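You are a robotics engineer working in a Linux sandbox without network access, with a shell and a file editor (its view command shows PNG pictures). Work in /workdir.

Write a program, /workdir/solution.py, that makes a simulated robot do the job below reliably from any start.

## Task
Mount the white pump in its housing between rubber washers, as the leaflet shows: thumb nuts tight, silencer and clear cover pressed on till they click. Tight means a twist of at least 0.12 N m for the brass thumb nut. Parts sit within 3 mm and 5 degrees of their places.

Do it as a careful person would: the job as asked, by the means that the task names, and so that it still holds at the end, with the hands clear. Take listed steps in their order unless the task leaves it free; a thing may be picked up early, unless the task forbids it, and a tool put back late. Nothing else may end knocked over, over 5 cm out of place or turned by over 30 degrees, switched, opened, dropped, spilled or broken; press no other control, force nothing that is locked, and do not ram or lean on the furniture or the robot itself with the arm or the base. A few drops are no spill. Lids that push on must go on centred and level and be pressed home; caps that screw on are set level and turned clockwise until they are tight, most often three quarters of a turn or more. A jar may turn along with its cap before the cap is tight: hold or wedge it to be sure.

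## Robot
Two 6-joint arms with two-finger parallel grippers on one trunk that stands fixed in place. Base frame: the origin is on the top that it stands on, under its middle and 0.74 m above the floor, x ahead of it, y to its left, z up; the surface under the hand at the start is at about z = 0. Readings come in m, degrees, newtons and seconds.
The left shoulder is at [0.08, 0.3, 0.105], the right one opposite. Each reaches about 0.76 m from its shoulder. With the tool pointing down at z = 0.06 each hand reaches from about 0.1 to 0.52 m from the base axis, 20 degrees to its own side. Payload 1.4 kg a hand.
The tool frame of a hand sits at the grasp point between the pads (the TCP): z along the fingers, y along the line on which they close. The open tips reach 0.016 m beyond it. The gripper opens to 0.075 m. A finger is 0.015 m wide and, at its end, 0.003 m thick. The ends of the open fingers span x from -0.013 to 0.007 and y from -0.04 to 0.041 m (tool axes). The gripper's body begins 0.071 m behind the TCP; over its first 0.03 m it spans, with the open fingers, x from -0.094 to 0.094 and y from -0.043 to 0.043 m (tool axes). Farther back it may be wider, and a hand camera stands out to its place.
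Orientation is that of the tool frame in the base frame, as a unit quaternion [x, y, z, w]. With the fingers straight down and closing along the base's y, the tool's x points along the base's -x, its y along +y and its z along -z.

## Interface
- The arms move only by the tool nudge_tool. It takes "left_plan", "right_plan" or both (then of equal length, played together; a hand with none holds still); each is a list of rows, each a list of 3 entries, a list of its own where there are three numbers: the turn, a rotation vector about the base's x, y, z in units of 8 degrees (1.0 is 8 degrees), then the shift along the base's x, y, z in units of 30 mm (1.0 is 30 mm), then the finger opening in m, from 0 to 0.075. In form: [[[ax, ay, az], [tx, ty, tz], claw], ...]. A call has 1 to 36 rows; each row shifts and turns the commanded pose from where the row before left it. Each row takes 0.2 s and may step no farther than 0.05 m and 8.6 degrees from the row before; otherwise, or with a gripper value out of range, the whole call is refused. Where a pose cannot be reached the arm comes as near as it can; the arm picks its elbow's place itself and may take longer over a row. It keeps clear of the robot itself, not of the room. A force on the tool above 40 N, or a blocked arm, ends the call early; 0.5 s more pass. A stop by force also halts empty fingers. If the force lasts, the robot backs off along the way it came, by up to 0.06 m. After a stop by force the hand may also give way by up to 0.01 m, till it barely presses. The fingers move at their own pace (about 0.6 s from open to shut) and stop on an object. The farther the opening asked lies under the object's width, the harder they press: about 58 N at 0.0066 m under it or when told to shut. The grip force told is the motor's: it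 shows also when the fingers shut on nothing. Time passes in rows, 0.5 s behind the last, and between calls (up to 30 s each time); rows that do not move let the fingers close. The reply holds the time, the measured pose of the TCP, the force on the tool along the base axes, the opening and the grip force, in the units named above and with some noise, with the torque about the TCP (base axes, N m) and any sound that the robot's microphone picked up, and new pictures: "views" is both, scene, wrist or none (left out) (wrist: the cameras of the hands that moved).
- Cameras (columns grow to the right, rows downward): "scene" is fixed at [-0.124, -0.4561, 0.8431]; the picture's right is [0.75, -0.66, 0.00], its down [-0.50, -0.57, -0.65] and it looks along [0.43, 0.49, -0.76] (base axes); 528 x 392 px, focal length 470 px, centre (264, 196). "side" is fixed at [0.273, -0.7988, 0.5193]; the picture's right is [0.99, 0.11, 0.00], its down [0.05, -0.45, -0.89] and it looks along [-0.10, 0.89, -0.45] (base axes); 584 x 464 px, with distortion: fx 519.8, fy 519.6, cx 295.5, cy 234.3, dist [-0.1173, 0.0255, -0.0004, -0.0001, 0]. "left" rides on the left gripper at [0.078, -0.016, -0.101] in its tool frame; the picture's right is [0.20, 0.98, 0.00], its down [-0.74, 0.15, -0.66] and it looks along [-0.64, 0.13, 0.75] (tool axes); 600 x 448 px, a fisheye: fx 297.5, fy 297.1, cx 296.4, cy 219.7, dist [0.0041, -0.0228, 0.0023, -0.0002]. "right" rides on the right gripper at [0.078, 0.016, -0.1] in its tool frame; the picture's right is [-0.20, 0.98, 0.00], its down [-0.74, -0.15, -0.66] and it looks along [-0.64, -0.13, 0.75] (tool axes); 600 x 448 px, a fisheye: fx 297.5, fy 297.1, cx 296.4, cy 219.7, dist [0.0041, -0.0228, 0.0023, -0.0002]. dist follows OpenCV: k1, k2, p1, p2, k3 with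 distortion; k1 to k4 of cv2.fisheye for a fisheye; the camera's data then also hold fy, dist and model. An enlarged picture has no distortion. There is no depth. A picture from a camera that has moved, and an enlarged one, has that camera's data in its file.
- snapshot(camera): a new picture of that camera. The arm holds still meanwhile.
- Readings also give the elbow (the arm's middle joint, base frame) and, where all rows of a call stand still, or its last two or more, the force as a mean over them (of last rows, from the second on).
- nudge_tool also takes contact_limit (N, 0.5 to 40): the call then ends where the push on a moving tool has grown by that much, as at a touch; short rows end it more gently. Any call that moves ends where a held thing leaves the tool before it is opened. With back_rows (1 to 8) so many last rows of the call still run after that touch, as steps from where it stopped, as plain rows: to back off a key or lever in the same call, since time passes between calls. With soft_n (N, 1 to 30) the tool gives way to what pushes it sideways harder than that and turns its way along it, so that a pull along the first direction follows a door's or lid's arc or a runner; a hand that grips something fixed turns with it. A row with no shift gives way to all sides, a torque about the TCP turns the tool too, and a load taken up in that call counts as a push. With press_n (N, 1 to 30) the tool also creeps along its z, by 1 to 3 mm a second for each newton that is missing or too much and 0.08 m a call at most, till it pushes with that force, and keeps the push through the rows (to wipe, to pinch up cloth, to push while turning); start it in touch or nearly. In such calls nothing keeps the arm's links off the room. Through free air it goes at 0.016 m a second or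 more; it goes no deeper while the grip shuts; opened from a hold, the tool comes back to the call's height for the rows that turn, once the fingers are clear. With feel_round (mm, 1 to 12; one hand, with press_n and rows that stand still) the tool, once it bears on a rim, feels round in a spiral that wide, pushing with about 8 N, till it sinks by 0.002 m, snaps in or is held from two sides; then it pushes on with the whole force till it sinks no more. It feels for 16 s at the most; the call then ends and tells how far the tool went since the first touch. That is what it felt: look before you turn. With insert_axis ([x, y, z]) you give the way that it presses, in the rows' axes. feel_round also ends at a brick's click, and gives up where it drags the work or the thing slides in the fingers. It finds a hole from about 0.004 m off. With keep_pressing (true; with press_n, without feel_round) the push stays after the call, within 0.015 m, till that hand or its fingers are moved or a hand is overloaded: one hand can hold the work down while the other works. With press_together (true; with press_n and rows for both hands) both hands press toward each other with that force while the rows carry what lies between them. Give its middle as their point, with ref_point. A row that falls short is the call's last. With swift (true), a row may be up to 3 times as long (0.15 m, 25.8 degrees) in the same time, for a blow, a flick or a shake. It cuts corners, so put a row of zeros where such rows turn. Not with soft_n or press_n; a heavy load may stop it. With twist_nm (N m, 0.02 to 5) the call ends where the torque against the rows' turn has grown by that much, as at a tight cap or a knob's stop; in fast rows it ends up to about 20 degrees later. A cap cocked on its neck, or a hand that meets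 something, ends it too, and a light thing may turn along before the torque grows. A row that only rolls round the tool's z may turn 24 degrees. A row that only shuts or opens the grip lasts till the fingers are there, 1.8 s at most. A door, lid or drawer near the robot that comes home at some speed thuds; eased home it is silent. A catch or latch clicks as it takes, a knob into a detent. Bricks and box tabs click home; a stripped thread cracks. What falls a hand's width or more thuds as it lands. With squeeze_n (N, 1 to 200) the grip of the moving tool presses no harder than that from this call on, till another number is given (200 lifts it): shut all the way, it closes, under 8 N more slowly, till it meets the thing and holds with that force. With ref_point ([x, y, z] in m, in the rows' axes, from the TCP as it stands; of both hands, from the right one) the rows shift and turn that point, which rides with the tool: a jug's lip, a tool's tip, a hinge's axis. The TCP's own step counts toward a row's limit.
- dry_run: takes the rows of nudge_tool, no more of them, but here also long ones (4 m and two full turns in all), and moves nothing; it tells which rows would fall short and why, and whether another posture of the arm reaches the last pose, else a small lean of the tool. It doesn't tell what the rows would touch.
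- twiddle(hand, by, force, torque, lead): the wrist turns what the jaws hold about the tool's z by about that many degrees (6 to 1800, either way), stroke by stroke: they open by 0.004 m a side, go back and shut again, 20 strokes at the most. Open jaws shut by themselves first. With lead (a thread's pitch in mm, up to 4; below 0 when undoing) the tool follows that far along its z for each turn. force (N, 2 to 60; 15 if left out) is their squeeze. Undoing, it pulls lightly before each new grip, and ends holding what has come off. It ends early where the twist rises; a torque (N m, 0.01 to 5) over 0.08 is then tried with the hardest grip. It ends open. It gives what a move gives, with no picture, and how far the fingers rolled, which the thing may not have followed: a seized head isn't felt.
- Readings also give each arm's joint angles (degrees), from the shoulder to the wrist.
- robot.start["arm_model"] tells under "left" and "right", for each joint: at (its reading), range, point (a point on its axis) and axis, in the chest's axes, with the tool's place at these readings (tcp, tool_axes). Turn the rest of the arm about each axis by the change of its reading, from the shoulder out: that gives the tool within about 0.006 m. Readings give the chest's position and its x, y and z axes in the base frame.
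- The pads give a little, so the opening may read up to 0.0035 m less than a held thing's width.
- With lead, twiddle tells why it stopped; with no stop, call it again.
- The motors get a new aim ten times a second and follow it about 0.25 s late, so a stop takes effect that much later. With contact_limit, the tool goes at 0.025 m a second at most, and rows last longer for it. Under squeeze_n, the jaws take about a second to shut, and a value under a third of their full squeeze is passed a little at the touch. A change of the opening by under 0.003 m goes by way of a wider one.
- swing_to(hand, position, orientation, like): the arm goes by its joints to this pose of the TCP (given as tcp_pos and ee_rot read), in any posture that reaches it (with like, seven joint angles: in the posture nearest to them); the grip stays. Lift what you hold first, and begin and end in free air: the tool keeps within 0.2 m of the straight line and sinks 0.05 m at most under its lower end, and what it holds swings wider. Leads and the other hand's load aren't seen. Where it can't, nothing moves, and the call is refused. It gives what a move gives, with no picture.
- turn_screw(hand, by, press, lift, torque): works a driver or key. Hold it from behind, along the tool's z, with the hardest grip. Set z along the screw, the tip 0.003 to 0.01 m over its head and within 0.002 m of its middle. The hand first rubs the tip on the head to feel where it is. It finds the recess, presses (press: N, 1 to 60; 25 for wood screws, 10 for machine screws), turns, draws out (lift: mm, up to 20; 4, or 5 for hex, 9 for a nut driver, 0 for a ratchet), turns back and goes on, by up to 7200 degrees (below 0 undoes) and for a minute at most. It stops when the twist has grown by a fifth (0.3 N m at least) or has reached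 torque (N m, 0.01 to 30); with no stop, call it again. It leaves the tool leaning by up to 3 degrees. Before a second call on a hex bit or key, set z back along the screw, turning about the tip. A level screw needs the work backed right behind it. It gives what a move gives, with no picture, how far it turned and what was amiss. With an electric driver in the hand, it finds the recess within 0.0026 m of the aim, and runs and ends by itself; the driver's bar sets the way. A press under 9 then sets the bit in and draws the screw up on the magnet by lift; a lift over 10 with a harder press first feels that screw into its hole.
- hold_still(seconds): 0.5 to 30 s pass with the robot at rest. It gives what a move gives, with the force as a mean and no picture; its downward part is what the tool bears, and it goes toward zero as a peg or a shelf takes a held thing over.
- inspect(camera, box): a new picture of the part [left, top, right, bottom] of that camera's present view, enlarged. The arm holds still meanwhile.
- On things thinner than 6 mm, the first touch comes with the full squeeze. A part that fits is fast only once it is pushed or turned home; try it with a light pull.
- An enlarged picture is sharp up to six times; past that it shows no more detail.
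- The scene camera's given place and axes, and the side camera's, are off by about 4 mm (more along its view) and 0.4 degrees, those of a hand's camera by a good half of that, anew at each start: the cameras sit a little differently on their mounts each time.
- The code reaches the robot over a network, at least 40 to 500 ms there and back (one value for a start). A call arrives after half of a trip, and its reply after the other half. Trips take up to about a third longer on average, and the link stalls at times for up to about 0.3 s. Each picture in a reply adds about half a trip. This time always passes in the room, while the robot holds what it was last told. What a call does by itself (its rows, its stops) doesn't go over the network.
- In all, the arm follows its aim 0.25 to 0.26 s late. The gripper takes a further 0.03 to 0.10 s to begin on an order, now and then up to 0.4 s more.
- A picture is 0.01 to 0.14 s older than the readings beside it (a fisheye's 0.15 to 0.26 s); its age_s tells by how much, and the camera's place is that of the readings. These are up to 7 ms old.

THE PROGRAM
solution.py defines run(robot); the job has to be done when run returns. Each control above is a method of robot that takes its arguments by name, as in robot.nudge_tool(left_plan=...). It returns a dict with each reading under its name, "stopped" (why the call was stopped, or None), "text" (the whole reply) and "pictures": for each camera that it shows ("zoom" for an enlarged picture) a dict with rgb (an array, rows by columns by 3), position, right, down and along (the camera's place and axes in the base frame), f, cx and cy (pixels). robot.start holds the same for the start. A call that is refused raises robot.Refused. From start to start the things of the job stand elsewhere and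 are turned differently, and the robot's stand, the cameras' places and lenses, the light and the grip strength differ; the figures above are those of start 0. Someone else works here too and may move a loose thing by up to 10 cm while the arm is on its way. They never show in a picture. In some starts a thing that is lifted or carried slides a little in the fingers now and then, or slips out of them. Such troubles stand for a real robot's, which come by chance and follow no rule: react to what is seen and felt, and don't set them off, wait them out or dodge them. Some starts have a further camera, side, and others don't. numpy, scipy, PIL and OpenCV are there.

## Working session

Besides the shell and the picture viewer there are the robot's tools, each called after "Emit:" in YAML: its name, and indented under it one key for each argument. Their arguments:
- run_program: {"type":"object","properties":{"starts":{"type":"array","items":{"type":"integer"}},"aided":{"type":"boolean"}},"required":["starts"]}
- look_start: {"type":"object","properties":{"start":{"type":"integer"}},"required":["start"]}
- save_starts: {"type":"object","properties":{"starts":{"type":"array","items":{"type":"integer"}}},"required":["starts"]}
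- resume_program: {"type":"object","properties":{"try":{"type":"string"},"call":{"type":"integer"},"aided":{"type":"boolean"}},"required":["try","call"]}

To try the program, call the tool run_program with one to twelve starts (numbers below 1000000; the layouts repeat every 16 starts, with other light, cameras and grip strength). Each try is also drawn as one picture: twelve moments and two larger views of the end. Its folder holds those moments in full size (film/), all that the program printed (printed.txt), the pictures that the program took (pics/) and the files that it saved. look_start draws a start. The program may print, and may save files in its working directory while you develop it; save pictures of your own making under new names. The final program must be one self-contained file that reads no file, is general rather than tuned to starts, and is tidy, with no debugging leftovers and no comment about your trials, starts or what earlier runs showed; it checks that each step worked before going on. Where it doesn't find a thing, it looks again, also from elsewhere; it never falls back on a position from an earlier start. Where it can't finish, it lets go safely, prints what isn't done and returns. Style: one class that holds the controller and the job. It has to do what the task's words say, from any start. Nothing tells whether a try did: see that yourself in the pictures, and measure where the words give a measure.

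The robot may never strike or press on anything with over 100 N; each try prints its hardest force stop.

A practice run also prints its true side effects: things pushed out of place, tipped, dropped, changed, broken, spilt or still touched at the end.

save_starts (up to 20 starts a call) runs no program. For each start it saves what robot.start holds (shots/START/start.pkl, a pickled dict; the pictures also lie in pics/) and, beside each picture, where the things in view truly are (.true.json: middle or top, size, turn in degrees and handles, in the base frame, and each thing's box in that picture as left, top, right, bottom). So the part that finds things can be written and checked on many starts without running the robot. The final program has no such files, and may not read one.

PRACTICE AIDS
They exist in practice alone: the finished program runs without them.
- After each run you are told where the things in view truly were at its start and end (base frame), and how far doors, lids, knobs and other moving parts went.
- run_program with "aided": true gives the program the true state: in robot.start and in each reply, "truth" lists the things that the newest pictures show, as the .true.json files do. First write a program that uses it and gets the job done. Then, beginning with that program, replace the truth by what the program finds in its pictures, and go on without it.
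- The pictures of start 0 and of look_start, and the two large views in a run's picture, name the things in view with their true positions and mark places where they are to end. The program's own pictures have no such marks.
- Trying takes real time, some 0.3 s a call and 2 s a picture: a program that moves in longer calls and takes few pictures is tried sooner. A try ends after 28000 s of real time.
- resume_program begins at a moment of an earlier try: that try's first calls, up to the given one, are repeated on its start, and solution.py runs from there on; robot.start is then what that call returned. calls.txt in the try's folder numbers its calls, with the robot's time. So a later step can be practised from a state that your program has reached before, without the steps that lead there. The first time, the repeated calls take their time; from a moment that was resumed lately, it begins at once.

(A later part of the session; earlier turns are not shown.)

```bash
cd /workdir && cat src/c_vision.py src/d_find.py
```

```text
# ---------------------------------------------------------------- pictures
def camera_pose(picture):
    axes = np.c_[picture["right"], picture["down"], picture["along"]]
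    return frame(picture["position"], Rotation.from_matrix(axes).as_matrix())


def pixels(picture, points):
    """Where points, given in the camera's frame, fall in a picture."""
    flat = points[..., :2] / np.maximum(points[..., 2:], 1e-4)
    if picture.get("model"):
        radius = norm(flat, axis=-1, keepdims=True) + 1e-9
        k = picture["dist"]
        if picture["model"] == "fisheye":
            angle = np.arctan(radius)
            flat = flat / radius * angle * np.polyval([k[3], k[2], k[1], k[0], 1], angle ** 2)
        else:
            flat = flat * np.polyval([k[4], k[1], k[0], 1], np.minimum(radius, 1.2) ** 2)
    return flat * [picture["f"], picture.get("fy", picture["f"])] + [picture["cx"] - 0.5, picture["cy"] - 0.5]


def sample(image, spots):
    """The image's values at an array of pixel positions; zero outside it."""
    flat = np.clip(spots, -99, 9999).reshape(-1, 2).astype(np.float32)
    padded = np.pad(flat, ((0, -len(flat) % 1024), (0, 0))).reshape(-1, 1024, 2)
    values = cv2.remap(image, padded, None, cv2.INTER_LINEAR)
    return values.reshape(-1, *image.shape[2:])[:len(flat)].reshape(*spots.shape[:-1], *image.shape[2:])


def free_field(picture, blockers, margin):
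    """1 where the picture shows the scene, at least margin pixels from its border and from convex blockers."""
    hidden = np.zeros(picture["rgb"].shape[:2], np.uint8)
    for points in blockers:
        corners = np.clip(pixels(picture, points), -9999, 9999).astype(np.int32)
        cv2.fillConvexPoly(hidden, cv2.convexHull(corners), 1)
    hidden[[0, -1]] = hidden[:, [0, -1]] = 1
    return 1.0 - cv2.dilate(hidden, np.ones((2 * margin + 1,) * 2, np.uint8)).astype(np.float32)


def edge_view(picture, blockers=(), blur=1.0):
    """The picture with its colour gradients, blanked where convex blockers (camera frame) hide the scene."""
    smooth = cv2.GaussianBlur(picture["rgb"].astype(np.float32), (0, 0), blur)
    free = free_field(picture, blockers, 2)
    gain = (free / np.sqrt(cv2.GaussianBlur(smooth.mean(2), (0, 0), 8) + 10) * blur / 16)[..., None]
    return dict(picture, free=free, gx=cv2.Sobel(smooth, -1, 1, 0) * gain, gy=cv2.Sobel(smooth, -1, 0, 1) * gain)


def drawn(view, outline, pose):
    """The outline samples that a model at this pose (camera frame) shows, with their pixels and outward normals."""
    rows = outline(inv(pose)[:3, 3])
    rows = rows[(rows[:, 10] > 0) & (carry(pose, rows[:, :3])[:, 2] > 0.02)]
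    spots, along, outward = (pixels(view, carry(pose, rows[:, :3] + 1e-4 * way))
                             for way in (0, rows[:, 3:6], rows[:, 6:9]))
    normals = (along - spots)[:, ::-1] * [-1, 1]
    normals /= norm(normals, axis=1, keepdims=True) + 1e-12
    normals *= np.sign((normals * (outward - spots)).sum(1, keepdims=True) + 1e-12)
    return rows, spots, normals


def edge_strength(view, spots, normals, polarity):
    """Gradient across the outline at spots (samples x trials), and how surely that is an edge along the outline."""
    gx, gy = sample(view["gx"], spots), sample(view["gy"], spots)
    nx, ny, polarity = normals[:, :1, None], normals[:, 1:, None], polarity[:, None]
    across, along = gx * nx + gy * ny, gx * ny - gy * nx
    strength = np.sqrt((across ** 2).mean(2)) * (across.sum(2) * polarity >= 0)
    clean = np.maximum(strength - 2 * np.sqrt((along ** 2).mean(2)), 0)
    return strength, clean ** 2 / (clean ** 2 + EDGE_CONTRAST ** 2)


def edge_candidates(view, rows, spots, normals, reach):
    """Offsets along each sample's normal at which the picture has an edge, and their weights."""
    offsets = np.arange(-reach, reach + 1.0)
    strength, sure = edge_strength(view, spots[:, None] + offsets[:, None] * normals[:, None], normals, rows[:, 9])
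    before, here, after = strength[:, :-2], strength[:, 1:-1], strength[:, 2:]
    peak = (here > before) & (here >= after)
    finer = np.where(peak, 0.5 * (before - after) / np.minimum(before - 2 * here + after, -1e-9), 0)
    return offsets[1:-1] + finer, peak * sure[:, 1:-1] * (1 + here)


def fit_outline(view, outline, pose_of, prior, step=np.zeros(6), widths=(4, 3, 2, 1.5, 1, 1)):
    """Finds the step for which a model at pose_of(step) (camera frame) lies on the picture's edges.

    prior is the step's covariance. Returns the step, the picture's information about it, the share of the
    outline in view that met an edge, and the share of the outline that is in view.
    """
    stiffness = inv(prior)
    for width in widths:
        rows, spots, normals = drawn(view, outline, pose_of(step))
        offsets, weights = edge_candidates(view, rows, spots, normals, int(3 * width + 2))
        slopes = np.stack([((pixels(view, carry(pose_of(step + 1e-5 * e), rows[:, :3])) - spots) * normals).sum(1)
                           for e in np.eye(6)], 1) / 1e-5
        change = np.zeros(6)
        for _ in range(4):
            near = weights * np.exp(-0.5 * ((offsets - (slopes @ change)[:, None]) / width) ** 2)
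            total = near.sum(1)
            trust = total / (total + 0.2) * rows[:, 10]
            weighted = slopes.T * trust / (2 * width) ** 2
            information = weighted @ slopes
            pull = weighted @ ((near * offsets).sum(1) / (total + 1e-9))
            change = np.linalg.solve(information + stiffness, pull - stiffness @ step)
        step = step + change
    in_view = (sample(view["free"], spots) * rows[:, 10]).sum()
    return SimpleNamespace(step=step, information=information, score=trust.sum() / (in_view + 5),
                           shown=in_view / (rows[:, 10].sum() + 1e-9))


def scan_outline(view, outline, pose, shifts):
    """How well the outline meets the picture's edges for each shift (camera frame) of a model at pose."""
    rows, _, normals = drawn(view, outline, pose)
    keep = slice(None, None, 1 + len(rows) // 160)
    rows, normals = rows[keep], normals[keep]
    spots = pixels(view, carry(pose, rows[:, :3])[:, None] + shifts)
    return rows[:, 10] @ edge_strength(view, spots, normals, rows[:, 9])[1] / (rows[:, 10].sum() + 1e-9)


def shift_grid(reach, pitch):
    steps = np.arange(-reach, reach + pitch / 2, pitch)
    grid = np.stack(np.meshgrid(steps, steps, [0.0]), -1).reshape(-1, 3)
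    return grid[norm(grid, axis=1) <= reach + pitch / 2]


def peaks(places, scores, count, apart):
    """The indices of the best places that lie some way apart."""
    found, left = [], np.arange(len(places))
    while len(left) and len(found) < count:
        found.append(left[scores[left].argmax()])
        left = left[norm(places[left] - places[found[-1]], axis=1) >= apart]
    return found


def search_outline(view, outline, camera, poses, reach):
    """The three poses, each one of the given ones shifted level, in which an outline meets the edges best."""
    pitch = max(0.6 * MM, 5 * (inv(camera) @ poses[0])[2, 3] / view["f"])
    shifts = shift_grid(reach, pitch)
    scores = np.array([scan_outline(view, outline, inv(camera) @ pose, shifts @ camera[:3, :3]) for pose in poses])
    return [frame(shifts[i]) @ poses[scores[:, i].argmax()] for i in peaks(shifts, scores.max(0), 3, 4 * pitch)]


def best_fit(view, outline, camera, starts, prior, widths):
    """Fits an outline from each of some poses; returns the best pose and its score."""
    results = []
    for start in starts:
        fit = fit_outline(view, outline, lambda step: inv(camera) @ nudged(start, step), prior, widths=widths)
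        results.append((nudged(start, fit.step), fit.score * min(1, fit.shown / 0.3)))
    return max(results, key=lambda result: result[1])


def log_colours(picture, points):
    """The logarithms of the colours at some points in the camera's frame."""
    return np.log(sample(picture["rgb"], pixels(picture, points)) + 6.0)


# ---------------------------------------------------------------- finding things by their colour
MAP_PITCH = 2 * MM
TABLE = np.stack(np.meshgrid(np.arange(0.02, 0.7, MAP_PITCH), np.arange(-0.7, 0.5, MAP_PITCH), 0.0), -1)[:, :, 0]
PATCHES = TABLE[40:-35:10, 35:-55:10].reshape(-1, 3)

# The spot that gives a thing away (for the cover, its knob): the colour feature that marks it, its least contrast,
# and in mm its height, its radius, the distance at which it has ended and that at which the bare table shows.
SPOTS = {"nut": ("warm", 0.2, 7, 9, 19, 19), "silencer": ("cold", 0.35, 8, 9, 19, 25),
         "washer": ("black", 0.4, 12, 9, 19, 19), "cover": ("black", 0.3, 65, 13, 27, 100),
         "pump": ("grey", 0.4, 10, 17, 64, 64), "housing": ("black", 0.5, 25, 65, 150, 150)}


def in_sight(lens, free, camera, points, cylinders, steepness):
    """Which points a camera sees from near the vertical, clear of some cylinders, and their pixels."""
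    eye, local = camera[:3, 3], carry(inv(camera), points)
    spots, length, drop = pixels(lens, local), norm(local, axis=1), eye[2] - points[:, 2]
    seen = (sample(free, spots) > 0.9) & (drop > length * np.cos(steepness)) & (local[:, 2] > 0.5 * length)
    behind = eye + (points - eye) * eye[2] / drop[:, None]
    seen[seen] = unhidden(eye, edge_rows(behind[seen], UP, UP), cylinders)[:, 10] > 0
    return seen, spots


def colour_features(colours, seen):
    """Features of colours, each measured against the table's own colour."""
    logs = np.log(colours + 6.0)
    warm, light = logs[..., 0] - logs[..., 2], logs.mean(-1)
    tone, dark = np.median(warm[seen]), np.median(light[seen]) - light
    return {"warm": np.minimum(warm - tone, 0.7), "cold": tone - warm,
            "black": np.maximum(dark, 0) * (abs(warm - tone / 2) < 0.5),
            "grey": np.clip((tone - warm) / 0.2, 0, 1) * np.clip((1.3 - dark) / 0.4, 0, 1)}


def spot_means(feature, seen, radius):
    """A feature's mean over a round spot at each place; not a number where too little of the spot is seen."""
    share, total = (cv2.GaussianBlur(values.astype(np.float32), (0, 0), 0.45 * radius / MAP_PITCH)
                    for values in (seen, feature * seen))
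    return total / np.where(share > 0.5, share, np.nan)


def around(values, distance):
    """For each place, a map's values at twelve places around it."""
    ways = np.rint(distance / MAP_PITCH * heading(np.radians(np.arange(0, 360, 30)))[:, :2]).astype(int)
    return np.array([np.roll(values, way, (0, 1)) for way in ways])


def likely_places(picture, free, camera, cylinders, kind):
    """The places on the table, best first, where a picture's colours suggest a thing of a kind."""
    feature, least, *sizes = SPOTS[kind]
    height, radius, ended, bare = MM * np.array(sizes)
    seen, spots = in_sight(picture, free, camera, TABLE.reshape(-1, 3) + height * UP, cylinders, 62 * DEG)
    seen, colours = seen.reshape(TABLE.shape[:2]), sample(picture["rgb"], spots).reshape(TABLE.shape)
    if not seen.any():
        return []
    features = colour_features(colours, seen)
    spot, grey = spot_means(features[feature], seen, radius), around(spot_means(features["grey"], seen, radius), bare)
    others = np.sort(np.nan_to_num(around(spot, ended), nan=-9), axis=0)
    contrast = spot - others[-2]
    on_table = (others[-5] > -9) & ((grey > 0.45).sum(0) <= 0.6 * (grey <= 0.45).sum(0)) & (TABLE[..., 0] < 0.62)
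    strong = (contrast > least) & on_table
    return TABLE[strong][peaks(TABLE[strong], contrast[strong], 8, ended)]
```

```bash
cd /workdir && cat src/e_arm.py
```

```text
# ---------------------------------------------------------------- the robot
OUT_OF_REACH = "out of reach"
TRAVEL_HEIGHT = 0.135
GEAR_PLAY = 0.12 * DEG
JOINT_MARGINS = np.radians([[2, 2, 42, 1.2, 5, 2], [2, 2, 2, 1.2, 5, 2]])
STROKE, NUT_SQUEEZE, NUT_TWIST = 115 * DEG, 45, 0.17
PINCH = MM * np.array([0.0, 0.0, 11.6])
TILTS = (0, 2, 4, 7, 10, 14, 18, 24, 30, -8, -16, -24, -32)
POLE = [(0, 0, 0.055, 0, 0.06), (0, 0, 0.025, 0, 1)]
FIXTURES = POLE + [(0.06, y, 0.04, 0, 0.17) for y in (-0.3, 0.3)]

# What the filter learns of an arm: per joint an offset, a sag, a gain and a gear play; then an offset of the tool,
# and a last small error that holds only near the posture in which it was seen.
ARM_ERRORS = np.r_[np.radians([2, 2, 2, 2, 2, 2]), np.radians([0, 3, 3, 3, 1, 0]), np.full(6, 0.006),
                   np.radians([0.08, 0.02, 0.02, 0.04, 0.04, 0.04]), np.full(3, 0.8 * MM), np.full(3, 0.3 * DEG),
                   np.full(3, 1.0 * MM), np.full(3, 0.35 * DEG)]
USUAL_ERRORS = np.r_[np.zeros(6), np.radians([0, 2, 1, 0, 0, 0]), np.zeros(6), GEAR_PLAY, np.zeros(17)]


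class Setback(Exception):
    """A step went wrong and may be begun again."""


class Blocked(Setback):
    """The hand has met something."""


class Unfinished(Exception):
    """The job cannot be carried on."""


class PumpJob:
    """The controller of both arms and the steps of the job."""

    def __init__(self, robot):
        self.robot = robot
        self.errors = np.r_[np.zeros(3), USUAL_ERRORS, USUAL_ERRORS]
        self.doubt = np.diag(np.r_[0.03, 0.03, 0.1, ARM_ERRORS, ARM_ERRORS] ** 2)
        self.arms = [self.make_arm(robot.start, hand, i) for i, hand in enumerate(("right", "left"))]
        self.loose, self.ignored, self.mounted, self.vacated, self.tried = [], [], [], [], []
        self.sought, self.brought, self.clicked = np.array([0.3, 0, 0]), None, False
        self.note(robot.start)

    # ------------------------------------------------------------ readings and the arms' true poses
    @staticmethod
    def told_pose(reply, hand):
        return frame(reply[hand + "_tcp_pos"], Rotation.from_quat(reply[hand + "_ee_rot"]).as_matrix())

    def make_arm(self, start, hand, index):
        model, lens = start["arm_model"][hand], start["pictures"][hand]
        chest = frame(start["chest position"], np.transpose(start["chest axes"]))
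        used = norm(model["axis"], axis=1) > 0.5
        axes = np.array(model["axis"])[used] @ chest[:3, :3].T
        rest = np.radians(model["at"])[used]
        mount = inv(self.told_pose(start, hand)) @ camera_pose(lens)
        return SimpleNamespace(
            hand=hand, side=2 * index - 1, used=used, rest=rest, limits=np.radians(model["range"])[used].T,
            axes=axes / norm(axes, axis=1, keepdims=True), points=carry(chest, model["point"])[used],
            rest_pose=chest @ frame(model["tcp"], Rotation.from_matrix(np.transpose(model["tool_axes"])).as_matrix()),
            states=3 + len(ARM_ERRORS) * index + np.arange(len(ARM_ERRORS)), joints=rest, seen_at=rest,
            slack=np.zeros(6), strain=STILL, lens=lens, told_mount=mount, mount=mount, opening=0.075, held=None,
            parked=False, able=True)

    def note(self, reply):
        """Takes in the readings of a reply."""
        for arm in self.arms:
            arm.width = reply[arm.hand + "_grip_width"]
            joints = np.radians(reply[arm.hand + "_joint angles"])[arm.used]
            self.note_pose(arm, self.told_pose(reply, arm.hand), joints)
        self.clicked |= any(sound in str(reply.get("heard")) for sound in ("snap", "click"))
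        return reply

    @staticmethod
    def note_pose(arm, told, joints):
        for _ in range(2):
            pose, jacobian = forward(arm, joints)
            joints = joints + np.linalg.lstsq(jacobian, step_between(pose, told), rcond=1e-3)[0]
        arm.slack, arm.joints = np.clip(arm.slack + (joints - arm.joints) / GEAR_PLAY, -1, 1), joints

    @staticmethod
    def joint_errors(arm, joints, jacobian):
        """The matrix that takes an arm's first 24 error states to the errors of its joints."""
        return np.hstack([np.diag(cause) for cause in (np.ones(6), -jacobian[2], joints - arm.rest, -arm.slack)])

    @staticmethod
    def nearness(arm, joints):
        return np.exp(-(norm((joints - arm.seen_at) * [1, 1, 1, 1, 1, 0.5]) / 0.6) ** 2)

    def true_pose(self, arm, joints):
        errors = self.errors[arm.states]
        jacobian = forward(arm, joints)[1]
        pose = forward(arm, joints + self.joint_errors(arm, joints, jacobian) @ errors[:24])[0]
        return nudged(pose @ nudged(np.eye(4), errors[24:30]), errors[30:] * self.nearness(arm, joints)), jacobian

    def pose(self, arm):
        return self.true_pose(arm, arm.joints)[0]

    def housing(self):
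        return upright([*self.errors[:2], 0], self.errors[2])

    def solve(self, arm, goal, joints=None):
        """Joints that bring the tool to the goal, and what is left over; at a joint's limit the tool leans."""
        if joints is None:
            joints = arm.rest.copy()
            joints[0] += arm.axes[0, 2] * bearing(goal[:3, 3] - arm.points[0])
        low, high = arm.limits + JOINT_MARGINS * [[1], [-1]]
        weights = np.array([1, 1, 1, 0.03, 0.03, 0.03])
        for _ in range(25):
            pose, jacobian = self.true_pose(arm, joints)
            miss = step_between(pose, goal)
            slopes, free = weights[:, None] * jacobian, np.ones(6, bool)
            normal, pull = slopes.T @ slopes, slopes.T @ (weights * miss)
            for _ in range(4):
                change = np.linalg.solve(normal * np.outer(free, free) + 1e-6 * np.eye(6), pull * free)
                urge = np.where(free, change, pull - normal @ change)
                free, before = ~((joints <= low) & (urge < 0) | (joints >= high) & (urge > 0)), free
                if (free == before).all():
                    break
            joints = np.clip(joints + change / max(1, 2 * abs(change).max()), low, high)
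            if abs(change).max() < 1e-4:
                break
        return joints, miss

    def shortfall(self, arm, goal):
        """How far a pose is out of reach; it is within reach where this is less than 1."""
        miss = self.solve(arm, goal)[1]
        return max(norm(miss[:3]) / (0.5 * MM), norm(miss[3:]) / (0.2 * DEG))

    # ------------------------------------------------------------ moving
    @staticmethod
    def plan(arm, steps, openings=None):
        return {arm.hand + "_plan": [[list(step[3:] / (8 * DEG)), list(step[:3] / 0.03), float(opening)]
                                     for step, opening in zip(steps, openings or [arm.opening] * len(steps))]}

    def play(self, arm, steps, openings=None, **options):
        """Plays steps of the command and makes sure that a held part is still there; tells why they were cut short."""
        arm.parked = False
        reply = self.note(self.robot.nudge_tool(**self.plan(arm, steps, openings), **options))
        for number in set(re.findall(r"joint ([1-6]) at its end", reply["text"])):
            arm.limits[:, int(number) - 1] += 2 * DEG * np.array([1, -1])
        if reply["stopped"] and arm.held:
            self.note(self.robot.hold_still(seconds=1))
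        if arm.held and not self.holds(arm, arm.held.kind):
            kind, arm.held, self.sought = arm.held.kind, None, self.pose(arm)[:3, 3]
            raise Setback(f"the {kind} slipped out of the fingers")
        return reply["stopped"] or OUT_OF_REACH * (OUT_OF_REACH in reply["text"])

    @staticmethod
    def holds(arm, kind):
        return -4.5 * MM < arm.width - PARTS[kind].width < 1.5 * MM

    def steps_along(self, arm, path, pace, turn_pace=8 * DEG):
        """Steps of the command that lead the joints along a path, ahead by what the gears' play will take."""
        poses, slack = [forward(arm, arm.joints)[0]], arm.slack
        gears = self.errors[arm.states[18:24]].clip(0, 0.3 * DEG)
        for before, joints in zip([arm.joints] + path, path):
            slack = np.clip(slack + 2 * (joints - before) / GEAR_PLAY, -1, 1)
            poses.append(forward(arm, joints + gears * (slack - arm.slack))[0])
        steps = []
        for step in map(step_between, poses, poses[1:]):
            count = int(np.ceil(max(norm(step[:3]) / pace, norm(step[3:]) / turn_pace, 1e-6)))
            steps += [step / count] * count
        return steps

    def drive(self, arm, path, pace=0.03):
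        """Leads the joints along a path; tells whether all of it was within reach."""
        steps = self.steps_along(arm, path, pace) + [STILL]
        for first in range(0, len(steps), 36):
            stopped = self.play(arm, steps[first:first + 36])
            if stopped == OUT_OF_REACH:
                return False
            if stopped:
                raise Blocked(stopped)
        return True

    def straight(self, arm, joints, goal):
        """The path of joints that takes the tool straight to a true pose."""
        start, path = self.true_pose(arm, joints)[0], []
        step = step_between(start, goal)
        count = int(np.ceil(max(norm(step[:3]) / 0.025, norm(step[3:]) / (7 * DEG), 1e-6)))
        for share in np.arange(1, count + 1) / count:
            joints = self.solve(arm, nudged(start, share * step), joints)[0]
            path.append(joints)
        return path

    def line(self, arm, goal, pace):
        return self.drive(arm, self.straight(arm, arm.joints, goal), pace)

    def lift(self, arm, height):
        goal = raised(self.pose(arm), height)
        return any(self.line(arm, goal, 0.01) for _ in range(3))

    def settle(self, arm, goal, within=MM):
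        """Moves to a pose in free air and corrects, ever more gently, until the readings agree with it."""
        for gain in (1, 0.7, 0.6):
            self.line(arm, nudged(self.pose(arm), gain * step_between(self.pose(arm), goal)), 0.015)
            miss = step_between(self.pose(arm), goal)
            if norm(miss[:3] * [1, 1, 0.45]) < within and norm(miss[3:]) < 1.2 * DEG:
                break

    def route(self, arm, goal):
        """The path up to a safe height, across by the joints, and straight down to the goal."""
        height = TRAVEL_HEIGHT + (PARTS[arm.held.kind].tips if arm.held else 0)
        path, start = [arm.joints], self.pose(arm)
        if start[2, 3] < height - 0.01:
            path += self.straight(arm, arm.joints, at_height(start, height))
            path.append(path[-1])
        end = self.solve(arm, raised(goal, max(0, height - goal[2, 3])))[0]
        count = int(np.ceil(max(abs(end - path[-1]) / np.radians([4, 4, 4, 6, 6, 7])) + 1e-6))
        for joints in np.linspace(path[-1], end, count + 1)[1:]:
            pose = self.true_pose(arm, joints)[0]
            path.append(self.solve(arm, raised(pose, max(0, height - pose[2, 3])), joints)[0])
        if goal[2, 3] < height:
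            path += [path[-1]] + self.straight(arm, path[-1], goal)
        return path[1:]

    def barred_steps(self, arm, goal, beyond):
        """Asks how many steps, of the route to a pose and of some beyond it, the robot's own body would bar."""
        path = self.route(arm, goal)
        poses = [forward(arm, joints)[0] for joints in [arm.joints] + path[::-1][::1 + len(path) // 12][::-1]]
        steps = list(map(step_between, poses, poses[1:])) + beyond
        row = re.search(r"row (\d+): the arm would meet", self.robot.dry_run(**self.plan(arm, steps))["text"])
        return len(steps) + 1 - int(row[1]) if row else 0

    def go(self, arm, goal):
        """Follows the route to a pose, planning it anew where the arm falls short."""
        for _ in range(4):
            path = self.route(arm, goal)
            if self.drive(arm, path) or abs(arm.joints - path[-1]).max() < 3 * DEG:
                return
        raise Setback(f"the {arm.hand} arm is blocked")

    def park(self, arm):
        yaw = 30 * DEG * arm.side
        place = arm.points[0] * [1, 1, 0] + 0.25 * heading(yaw) + 0.17 * UP
        self.go(arm, frame(place, tool_axes(yaw, 10 * DEG)))
        arm.parked = True

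    def travel(self, arm, goal):
        """Goes to a pose once the other arm is out of the way."""
        for other in self.arms:
            if other is not arm and not other.parked:
                self.park(other)
        self.go(arm, goal)

    def visit(self, arm, pose):
        """Takes a hand's camera to a pose that it can do without; tells whether it has got there."""
        try:
            if pose is not None:
                self.travel(arm, pose)
            return pose is not None
        except Setback as setback:
            print(f"a view is left out: {setback}")
            return False

    def set_opening(self, arm, opening, rows=3, **options):
        arm.opening = opening
        self.play(arm, [STILL] * rows, **options)
```

```bash
cd /workdir && cat src/f_see.py src/g_find.py
```

```text
    # ------------------------------------------------------------ seeing
    def camera(self, arm):
        return self.pose(arm) @ arm.mount

    def zoom(self, arm, point, radius):
        """An enlarged picture, by the hand's camera, of a ball about a point."""
        centre = carry(inv(self.camera(arm)), point)
        flat = centre[:2] / max(centre[2], 0.03)
        half = radius / max(centre[2], 0.03) * np.sqrt(1 + flat @ flat)
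        corners = pixels(arm.lens, np.array([[*(flat + half * np.array([u, v])), 1] for u in (-1, 1) for v in (-1, 1)]))
        size = np.array(arm.lens["rgb"].shape[1::-1])
        low = np.clip([corners[:2, 0].max(), corners[::2, 1].max()], 0, size - 60)
        high = np.clip([corners[2:, 0].min(), corners[1::2, 1].min()], low + 60, size)
        picture = self.robot.inspect(camera=arm.hand, box=[int(edge) for edge in (*low, *high)])["pictures"]["zoom"]
        self.note_pose(arm, camera_pose(picture) @ inv(arm.told_mount), arm.joints)
        return picture

    @staticmethod
    def in_the_way(arm, with_load=True):
        """What hides the scene from the hand's camera, as convex pieces in the camera's frame."""
        hulls = gripper_hulls(arm.width)
        if arm.held and with_load:
            hulls += hulls_of(arm.held.kind, arm.held.pose)[arm.held.kind == "cover":]
        return [carry(inv(arm.mount), hull) for hull in hulls]

    def snapshot(self, arm):
        return self.robot.snapshot(camera=arm.hand)["pictures"][arm.hand]

    def calibrate_camera(self, arm):
        """Finds how the camera sits on the hand from its pictures of the open fingers."""
        outline, tool = partial(finger_outline, opening=arm.width), inv(arm.told_mount)
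        shifts = shift_grid(9 * MM, 0.5 * MM)
        shift = shifts[scan_outline(edge_view(arm.lens, blur=2), outline, tool, shifts).argmax()]
        step = np.r_[tool[:3, :3].T @ shift, 0, 0, 0]
        for picture in (arm.lens, self.zoom(arm, self.pose(arm)[:3, 3], 0.062)):
            fit = fit_outline(edge_view(picture), outline, lambda step: tool @ nudged(np.eye(4), step),
                              spread(3 * MM, 0.3 * DEG), step, (4, 3, 2, 2, 1.5, 1, 1))
            step = fit.step
        if fit.score < 0.5:
            self.park(arm)
            arm.lens = self.snapshot(arm)
            raise Setback("the fingers are not recognised")
        arm.mount = inv(tool @ nudged(np.eye(4), step))

    def housing_slopes(self, arm):
        """Lets the filter's local error fade with the way gone, and tells how its states move the tool against
        the housing."""
        local, keep = arm.states[30:], self.nearness(arm, arm.joints)
        self.errors[local] *= keep
        self.doubt[local] *= keep
        self.doubt[:, local] *= keep
        self.doubt[local, local] += (1.1 - keep ** 2) * ARM_ERRORS[30:] ** 2
        arm.seen_at = arm.joints
        pose, jacobian = self.true_pose(arm, arm.joints)
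        slopes = np.zeros((6, len(self.errors)))
        slopes[:, arm.states] = np.hstack([jacobian @ self.joint_errors(arm, arm.joints, jacobian),
                                           np.kron(np.eye(2), pose[:3, :3]), np.eye(6)])
        slopes[:2, :2] = -np.eye(2)
        slopes[:, 2] = -np.r_[np.cross(UP, pose[:3, 3] - self.housing()[:3, 3]), UP]
        return slopes

    def fit_housing(self, arm, picture):
        """Corrects the filter by a picture of the housing; tells whether the housing was recognised."""
        outline = partial(housing_outline, bulk=[piece for thing in self.mounted for piece in bulk_of(thing)])
        view, slopes = edge_view(picture, self.in_the_way(arm)), self.housing_slopes(arm)
        pose, housing, prior = self.pose(arm), self.housing(), slopes @ self.doubt @ slopes.T

        def pose_of(step):
            return inv(nudged(pose, step) @ arm.mount) @ housing

        fit = fit_outline(view, outline, pose_of, 4 * prior, widths=(6, 4, 3, 2, 1.5, 1, 1))
        if fit.score < 0.45 or np.trace(prior[:3, :3]) > (8 * MM) ** 2:
            blurred, shifts = edge_view(picture, self.in_the_way(arm), 3), shift_grid(0.045, 1.5 * MM)
            scores = scan_outline(blurred, outline, pose_of(np.zeros(6)), shifts @ (pose @ arm.mount)[:3, :3])
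            fits = [fit_outline(view, outline, pose_of, 4 * prior + spread(3 * MM, DEG), np.r_[-shift, 0, 0, 0],
                                FROM_AFAR) for shift in shifts[peaks(shifts, scores, 5, 6 * MM)]]
            fit = max(fits + [fit], key=lambda fit: fit.score)
        if fit.score < 0.4:
            return False
        gain = self.doubt @ slopes.T @ inv(prior)
        self.errors += gain @ fit.step
        self.doubt -= gain @ (prior - inv(inv(prior) + fit.information)) @ gain.T
        self.errors[arm.states[30:]] += step_between(
            self.pose(arm), self.housing() @ inv(housing) @ nudged(pose, fit.step))
        return True

    def fit_part(self, arm, picture, kind, starts, prior, search=0.0):
        """Fits a part near one of some poses in the world, after a search so far around them. Returns its pose and
        its score, which is zero where the colour is not the part's."""
        shape, camera, blockers = PARTS[kind], self.camera(arm), self.in_the_way(arm, with_load=False)
        if search:
            starts = search_outline(edge_view(picture, blockers, 2.5), shape.outline, camera, starts, search)
        pose, score = best_fit(edge_view(picture, blockers), shape.outline, camera, starts, prior, FROM_AFAR[3:])
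        rim = 0.35 * shape.width * heading(np.arange(0, 6.2, 0.2))
        inside = np.vstack([rim + height * UP for height in (shape.tips, 0.85 * shape.height)])
        logs = log_colours(picture, carry(inv(camera) @ pose, inside))
        warmth, glare = logs[:, 0] - logs[:, 2], logs.mean(1) > GLARE
        return pose, score * (np.mean((shape.tint[0] < warmth) & (warmth < shape.tint[1]) | glare) > 0.55)

    def look_at_housing(self, arm):
        """Corrects the filter by a new picture of the housing, and returns the picture."""
        picture = self.zoom(arm, 0.7 * carry(self.housing(), 0.05 * UP) + 0.3 * self.pose(arm)[:3, 3], 0.085)
        if not self.fit_housing(arm, picture):
            raise Setback("the housing is not recognised")
        return picture

    def viewpoint(self, arm, point, yaw, distance):
        """The least tilted pose within reach from which the hand's camera has a point in its free field."""
        sight = arm.mount[:3, 3] + distance * np.array([-np.sin(20 * DEG), 0, np.cos(20 * DEG)])
        for tilt in np.radians(np.arange(0, 56, 8)):
            axes = tool_axes(yaw, tilt)
            pose = frame(point - axes @ sight, axes)
            pose[2, 3] = max(pose[2, 3], TRAVEL_HEIGHT + 0.01)
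            if self.shortfall(arm, pose) < 1:
                return pose
        return None

    def calibrate_arm(self, arm):
        """Looks at the housing from several sides; an arm that cannot make it out is not used."""
        seen = 0
        for swing, distance in ((0, 0.26), (45, 0.22), (-45, 0.22), (0, 0.34)):
            middle = self.housing()[:3, 3] + 0.04 * UP
            if self.visit(arm, self.viewpoint(arm, middle, bearing(middle - arm.points[0]) + swing * DEG, distance)):
                seen += self.fit_housing(arm, self.zoom(arm, middle, 0.11 if seen else 0.14))
        arm.able = seen >= 2

    # ------------------------------------------------------------ searching
    def lookouts(self, arm):
        """Poses from which the hand's camera looks down on the table, each with the patches that it shows."""
        free = free_field(arm.lens, self.in_the_way(arm), 30)
        for reach, way, swing in product((0.17, 0.24, 0.31, 0.37), range(-80, 81, 20), range(-90, 91, 45)):
            place = arm.points[0] * [1, 1, 0] + reach * heading(way * DEG) + 0.16 * UP
            if place[0] < 0.41 and norm(place[:2]) > 0.17:
                pose = self.true_pose(arm, self.solve(arm, frame(place, tool_axes((way + swing) * DEG, 0)))[0])[0]
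                yield arm, pose, in_sight(arm.lens, free, pose @ arm.mount, PATCHES, FIXTURES, 48 * DEG)[0]

    def search(self, look):
        """Takes the hands' cameras over the table, outward from where a thing was last sought, until look(arm) says
        that it is enough."""
        worth = (0.12 + norm(PATCHES - self.sought * [1, 1, 0], axis=1)) ** -3
        views = [view for arm in self.arms if arm.able for view in self.lookouts(arm)]
        for _ in range(24):
            arm, pose, seen = views.pop(np.argmax([worth @ seen / (1 + arm.parked) for arm, _, seen in views]))
            worth[seen] *= 0.15
            if self.visit(arm, pose):
                self.set_opening(arm, 0.075)
                if look(arm):
                    return True
        return False

    def look_for_housing(self, arm):
        picture, camera, blockers = self.snapshot(arm), self.camera(arm), self.in_the_way(arm)
        for place in likely_places(picture, free_field(picture, blockers, 6), camera, FIXTURES, "housing"):
            close = self.zoom(arm, place + 0.03 * UP, 0.15)
            starts = [upright(place, yaw) for yaw in np.radians(np.arange(0, 90, 5))]
            starts = search_outline(edge_view(close, blockers, 3), housing_outline, camera, starts, 0.06)
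            starts = [start @ upright(0, quarter * np.pi / 2) for start in starts for quarter in range(4)]
            pose, score = best_fit(edge_view(close, blockers), housing_outline, camera, starts,
                                   spread(0.02, 5 * DEG), FROM_AFAR)
            if score > 0.55:
                self.errors[:3], self.sought = (*pose[:2, 3], bearing(pose[:3, 0])), pose[:3, 3]
                return True
        return False

    def known(self, kind):
        return [thing for thing in self.loose if thing.kind == kind]

    def lacking(self, kind):
        """How many parts of a kind are neither mounted nor found."""
        return sum(seat.kind == kind for seat in SEATS[len(self.mounted):]) - len(self.known(kind))

    def look_for_parts(self, arm):
        """Adds the parts that the hand's camera shows to the loose ones; tells whether all are found now."""
        picture = self.snapshot(arm)
        free, middle = free_field(picture, self.in_the_way(arm), 6), self.housing()[:2, 3]
        for kind in filter(self.lacking, PARTS):
            taken = self.obstacles() + FIXTURES + [(*middle, 0.07, 0, 0.06)]
            taken = [(x, y, radius + 3 * MM, bottom, top) for x, y, radius, bottom, top in taken]
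            for place in likely_places(picture, free, self.camera(arm), taken, kind):
                thing = loose_part(kind, upright(place + (kind == "washer") * 4 * MM * UP), upset=bool(self.vacated))
                if self.lacking(kind) and self.is_new(thing) and self.measure(arm, thing, 0.012) and self.is_new(thing):
                    self.loose.append(thing)
        return not any(map(self.lacking, PARTS))

    def is_new(self, thing):
        return all(gap(thing.pose, other.pose) > 0.015 for other in self.loose + self.ignored)

    def measure(self, arm, thing, search):
        """Measures a loose part's pose anew; tells whether it is there. A pose that is not upright must fit better."""
        picture = self.zoom(arm, middle_of(thing.kind, thing.pose), 1.2 * PARTS[thing.kind].radius + search + 4 * MM)
        wide, fits = search > 5 * MM, []
        for starts, lean in possible_poses(thing) if wide else [([thing.pose], DEG)]:
            prior = spread([2 * MM, 2 * MM, 3 * MM if wide else MM], [lean, lean, 3 * DEG])
            pose, score = self.fit_part(arm, picture, thing.kind, starts, prior, search)
            handicap = 0.1 * (wide and (lean > DEG or lean_of(pose) > LEANING))
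            fits.append((score - handicap, score - 2 * handicap > 0.4, pose))
        _, found, pose = max(fits, key=lambda fit: fit[0])
        if found:
            thing.pose = pose
        return found
```

```bash
cd /workdir && cat src/h_pick.py
```

```text
    # ------------------------------------------------------------ picking up
    def obstacles(self, besides=None):
        """Cylinders about the housing and all known parts but one."""
        fixed = [(0, 0, 65 * MM, 0, BOSS_TOP)] + STUD_BULK + [piece for seat in self.mounted for piece in bulk_of(seat)]
        fixed += [(x * MM, y * MM, 26 * MM, 0, 6 * MM) for x, y in product((-60, -20, 20, 60), repeat=2)]
        return ([(*carry(self.housing(), [x, y, 0])[:2], *rest) for x, y, *rest in fixed] + POLE
                + [piece for thing in self.loose if thing is not besides for piece in bulk_of(thing)])

    @staticmethod
    def grip_pose(thing, yaw, tilt):
        """The tool's pose for a grip; a part that leans or lies on its side is taken across its axis."""
        if lean_of(thing.pose) > LEANING:
            yaw += wrapped(bearing(thing.pose[:3, 2]) - yaw, np.pi)
        axes = tool_axes(yaw, tilt)
        height = PARTS[thing.kind].tips + FINGER_TIP - PINCH[2] + 5 * MM * abs(np.sin(tilt))
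        return frame(ground_of(thing.kind, thing.pose) + height * UP - axes @ PINCH, axes)

    def clear_height(self):
        """The height that a part's foot must keep over the housing."""
        return max([STUD_TOP] + [seat.pose[2, 3] + PARTS[seat.kind].height for seat in self.mounted])

    def seat_turn(self, arm, hold, seat):
        """How a part, held so, is best turned about its seat's axis to be mounted: a cost, and the angle."""
        entry = self.housing() @ at_height(seat.pose, self.clear_height() + 9 * MM)
        straight = bearing(entry[:3, 3] - arm.points[0]) - bearing(-(entry @ inv(hold))[:3, 0])
        turns = np.radians([0, 120, 240]) if seat.kind == "pump" else straight + np.radians(np.arange(-105, 106, 15))
        shortfalls = {}
        for angle in sorted(turns, key=lambda angle: abs(wrapped(angle - straight))):
            shortfalls[angle] = self.shortfall(arm, entry @ upright(0, angle) @ inv(hold))
            if shortfalls[angle] < 1:
                return abs(wrapped(angle - straight)) / DEG / 15, angle
        return np.inf, min(shortfalls, key=shortfalls.get)

    def grip_choices(self, thing):
        """Hands, yaws and tilts, each with a cost that grows with the stretch, with the tilt at which the part
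        stands upright in the hand, and near grips that were tried here before."""
        choices, tried = [], [grip for grip in self.tried if gap(grip, thing.pose) < 0.025]
        for arm, swing, tilt in product(self.arms, range(-105, 106, 15), np.radians(TILTS)):
            offset = (thing.pose[:3, 3] - arm.points[0])[:2]
            yaw = bearing(offset) + swing * DEG
            grip = self.grip_pose(thing, yaw, tilt)
            cost = 10 * norm(offset) + abs(swing) / 15 + abs(righting_tilt(inv(grip) @ thing.pose)) / DEG
            cost += sum(15 * (grip[:3, 1] @ other[:3, 1]) ** 2 * (grip[:3, 2] @ other[:3, 2]) ** 16 for other in tried)
            if arm.able and 0.2 * (tilt > 0) < norm(offset) < 0.65:
                choices.append((cost, arm, yaw, tilt))
        return sorted(choices, key=lambda choice: choice[0])

    def plan_grip(self, thing):
        """The hand, yaw and tilt that best suit both the pick and the mounting, and whether the hand has room."""
        seat = next(seat for seat in SEATS[len(self.mounted):] if seat.kind == thing.kind)
        obstacles, points = self.obstacles(thing), gripper_points(PARTS[thing.kind].opening)
        rim = edge_rows(thing.pose[:3, 3] + PARTS[thing.kind].width / 2 * heading(np.arange(6.0)), UP, UP)
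        least, best, at_seat = np.inf, None, {}
        for cost, arm, yaw, tilt in self.grip_choices(thing):
            if cost >= least:
                break
            grip = self.grip_pose(thing, yaw, tilt)
            hold, lifts = inv(grip) @ thing.pose, [raised(grip, lift) for lift in (0, 0.02, 0.04)]
            room = min(clearance(carry(pose, points), obstacles) for pose in lifts)
            shown = np.mean([unhidden(carry(pose, arm.mount[:3, 3]), rim.copy(), obstacles)[:, 10] for pose in lifts])
            cost += 2 * max(0, 8 - room / MM) + 200 * (room < 2 * MM) + 20 * (1 - shown)
            key = (arm.hand, round(righting_tilt(hold) / DEG), yaw if thing.kind == "pump" else 0)
            if cost + at_seat.get(key, 0) < least and self.shortfall(arm, raised(grip, 5 * MM)) < 1:
                if key not in at_seat:
                    at_seat[key] = self.seat_turn(arm, hold, seat)[0] if can_stand(hold) else 0
                cost += at_seat[key]
                cost += self.foot_cost(arm, grip, PARTS[thing.kind].opening) if cost < least else 0
                if cost < least:
                    least, best = cost, (arm, yaw, tilt, room >= 2 * MM)
        if best is None:
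            self.forget(thing)
            self.ignored.append(thing)
            raise Setback(f"no hand can take this {thing.kind} to its place")
        return best

    def foot_cost(self, arm, grip, opening):
        """A cost that grows as a grip near the arm's own foot leaves the opened hand less room."""
        inward = (arm.points[0] - grip[:3, 3]) * [1, 1, 0]
        if norm(inward) > 0.23:
            return 0
        if arm.opening != opening:
            self.set_opening(arm, opening)
        step = MM * np.r_[3 * inward / norm(inward) - 2 * UP, 0, 0, 0]
        barred = self.barred_steps(arm, nudged(grip, -step), [step] * 8)
        return 10 * barred if barred <= 8 else np.inf

    def forget(self, thing):
        self.loose = [other for other in self.loose if gap(other.pose, thing.pose) > 0.012]

    def take(self, kind):
        """Goes for a part of a kind, or first for a neighbour that leaves the hand no room. Where the hand meets
        something, the other parts are looked for anew."""
        if any(map(self.lacking, PARTS)):
            self.search(self.look_for_parts)
        if not self.known(kind):
            trouble, self.ignored = Setback if self.ignored else Unfinished, []
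            raise trouble(f"no {kind} is found within reach")
        thing = min(self.known(kind), key=lambda thing: gap(thing.pose, self.housing()) + thing.upset
                    + sum(gap(grip, thing.pose) < 0.025 for grip in self.tried))
        arm, yaw, tilt, free = self.plan_grip(thing)
        near = [other for other in self.loose if 0 < gap(other.pose, thing.pose) < PARTS[other.kind].radius + 0.06]
        if near and not free:
            thing = min(near, key=lambda other: gap(other.pose, thing.pose) - 2 * PARTS[other.kind].radius)
            arm, yaw, tilt, _ = self.plan_grip(thing)
        grip, self.sought = partial(self.grip_pose, thing, yaw, tilt), thing.pose[:3, 3]
        try:
            if self.approach(arm, thing, grip):
                self.pick(arm, thing)
        except Blocked:
            self.loose = [other for other in self.loose if other is thing]
            raise

    def fetch(self, kind):
        """Returns an arm that holds a part of a kind. One that has fallen over is taken with the hand tilted one
        way and set down with the hand tilted the other way, until it stands."""
        for _ in range(16):
            arm = next((arm for arm in self.arms if arm.held), None)
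            if arm is None:
                self.take(kind)
            elif arm.held.kind == kind and can_stand(arm.held.pose):
                return arm
            else:
                self.put_down(arm)
        raise Setback(f"the {kind} does not come to stand")

    def approach(self, arm, thing, grip):
        """Steers the open fingers about a part, measuring it anew on the way down. Gives up, and tells so, where
        the part leans otherwise than the grip was planned for."""
        shape, planned = PARTS[thing.kind], thing.pose[:3, 2]
        top = 2 * (middle_of(thing.kind, thing.pose) - ground_of(thing.kind, thing.pose))[2] - shape.tips
        arm.opening = shape.opening
        self.tried.append(grip())
        self.travel(arm, raised(grip(), top + 0.025))
        if not self.measure(arm, thing, 0.02):
            self.forget(thing)
            raise Setback(f"the {thing.kind} is not where it was")
        if planned @ thing.pose[:3, 2] < np.cos(LEANING):
            self.tried.pop()
            return False
        self.close_in(arm, raised(grip(), top + 4 * MM), 2 * MM)
        self.measure(arm, thing, 3 * MM)
        self.close_in(arm, grip(), MM)
        return True

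    def close_in(self, arm, goal, within):
        self.settle(arm, goal, within)
        if np.hypot(gap(self.pose(arm), goal), 0.8 * max(0, self.pose(arm)[2, 3] - goal[2, 3])) > 3 * within:
            raise Blocked("the fingers do not get about the part")

    def pick(self, arm, thing):
        """Grips the part between the fingers, lifts it and measures how it sits in the hand."""
        shape, thing.upset = PARTS[thing.kind], True
        self.set_opening(arm, 0.0, 5, squeeze_n=shape.squeeze)
        if not self.holds(arm, thing.kind) or arm.width > shape.width:
            self.set_opening(arm, shape.opening)
            raise Setback(f"the fingers have not closed on the {thing.kind} alone")
        arm.held = SimpleNamespace(kind=thing.kind, pose=inv(self.pose(arm)) @ thing.pose)
        arm.held.pose[1, 3] -= carry(arm.held.pose, UP * shape.tips)[1]
        self.forget(thing)
        self.vacated.append(thing.pose[:3, 3])
        self.lift(arm, 0.03)
        picture = self.zoom(arm, middle_of(thing.kind, self.pose(arm) @ arm.held.pose), 1.2 * shape.radius + 7 * MM)
        if not self.fit_held(arm, picture, spread([0.8 * MM, 0.5 * MM, 0.6 * MM], [0.7 * DEG, 1.5 * DEG, 2 * DEG])):
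            self.put_down(arm)
            raise Setback(f"the {thing.kind} is not recognised in the hand")

    def fit_held(self, arm, picture, prior):
        """Measures how the part sits in the hand, given the prior in the tool's frame; tells whether it is seen."""
        tool = self.pose(arm)
        axes = np.kron(np.eye(2), tool[:3, :3])
        (pose, score), (slid, slid_score) = (
            self.fit_part(arm, picture, arm.held.kind, [tool @ arm.held.pose], axes @ doubt @ axes.T, search)
            for doubt, search in ((prior, 0), (spread([3 * MM, 0.5 * MM, 3 * MM], [DEG, 8 * DEG, 3 * DEG]), 5 * MM)))
        if slid_score > score + 0.1:
            pose, score = slid, slid_score
        if score > 0.3:
            arm.held.pose = inv(tool) @ pose
        return score > 0.3
```

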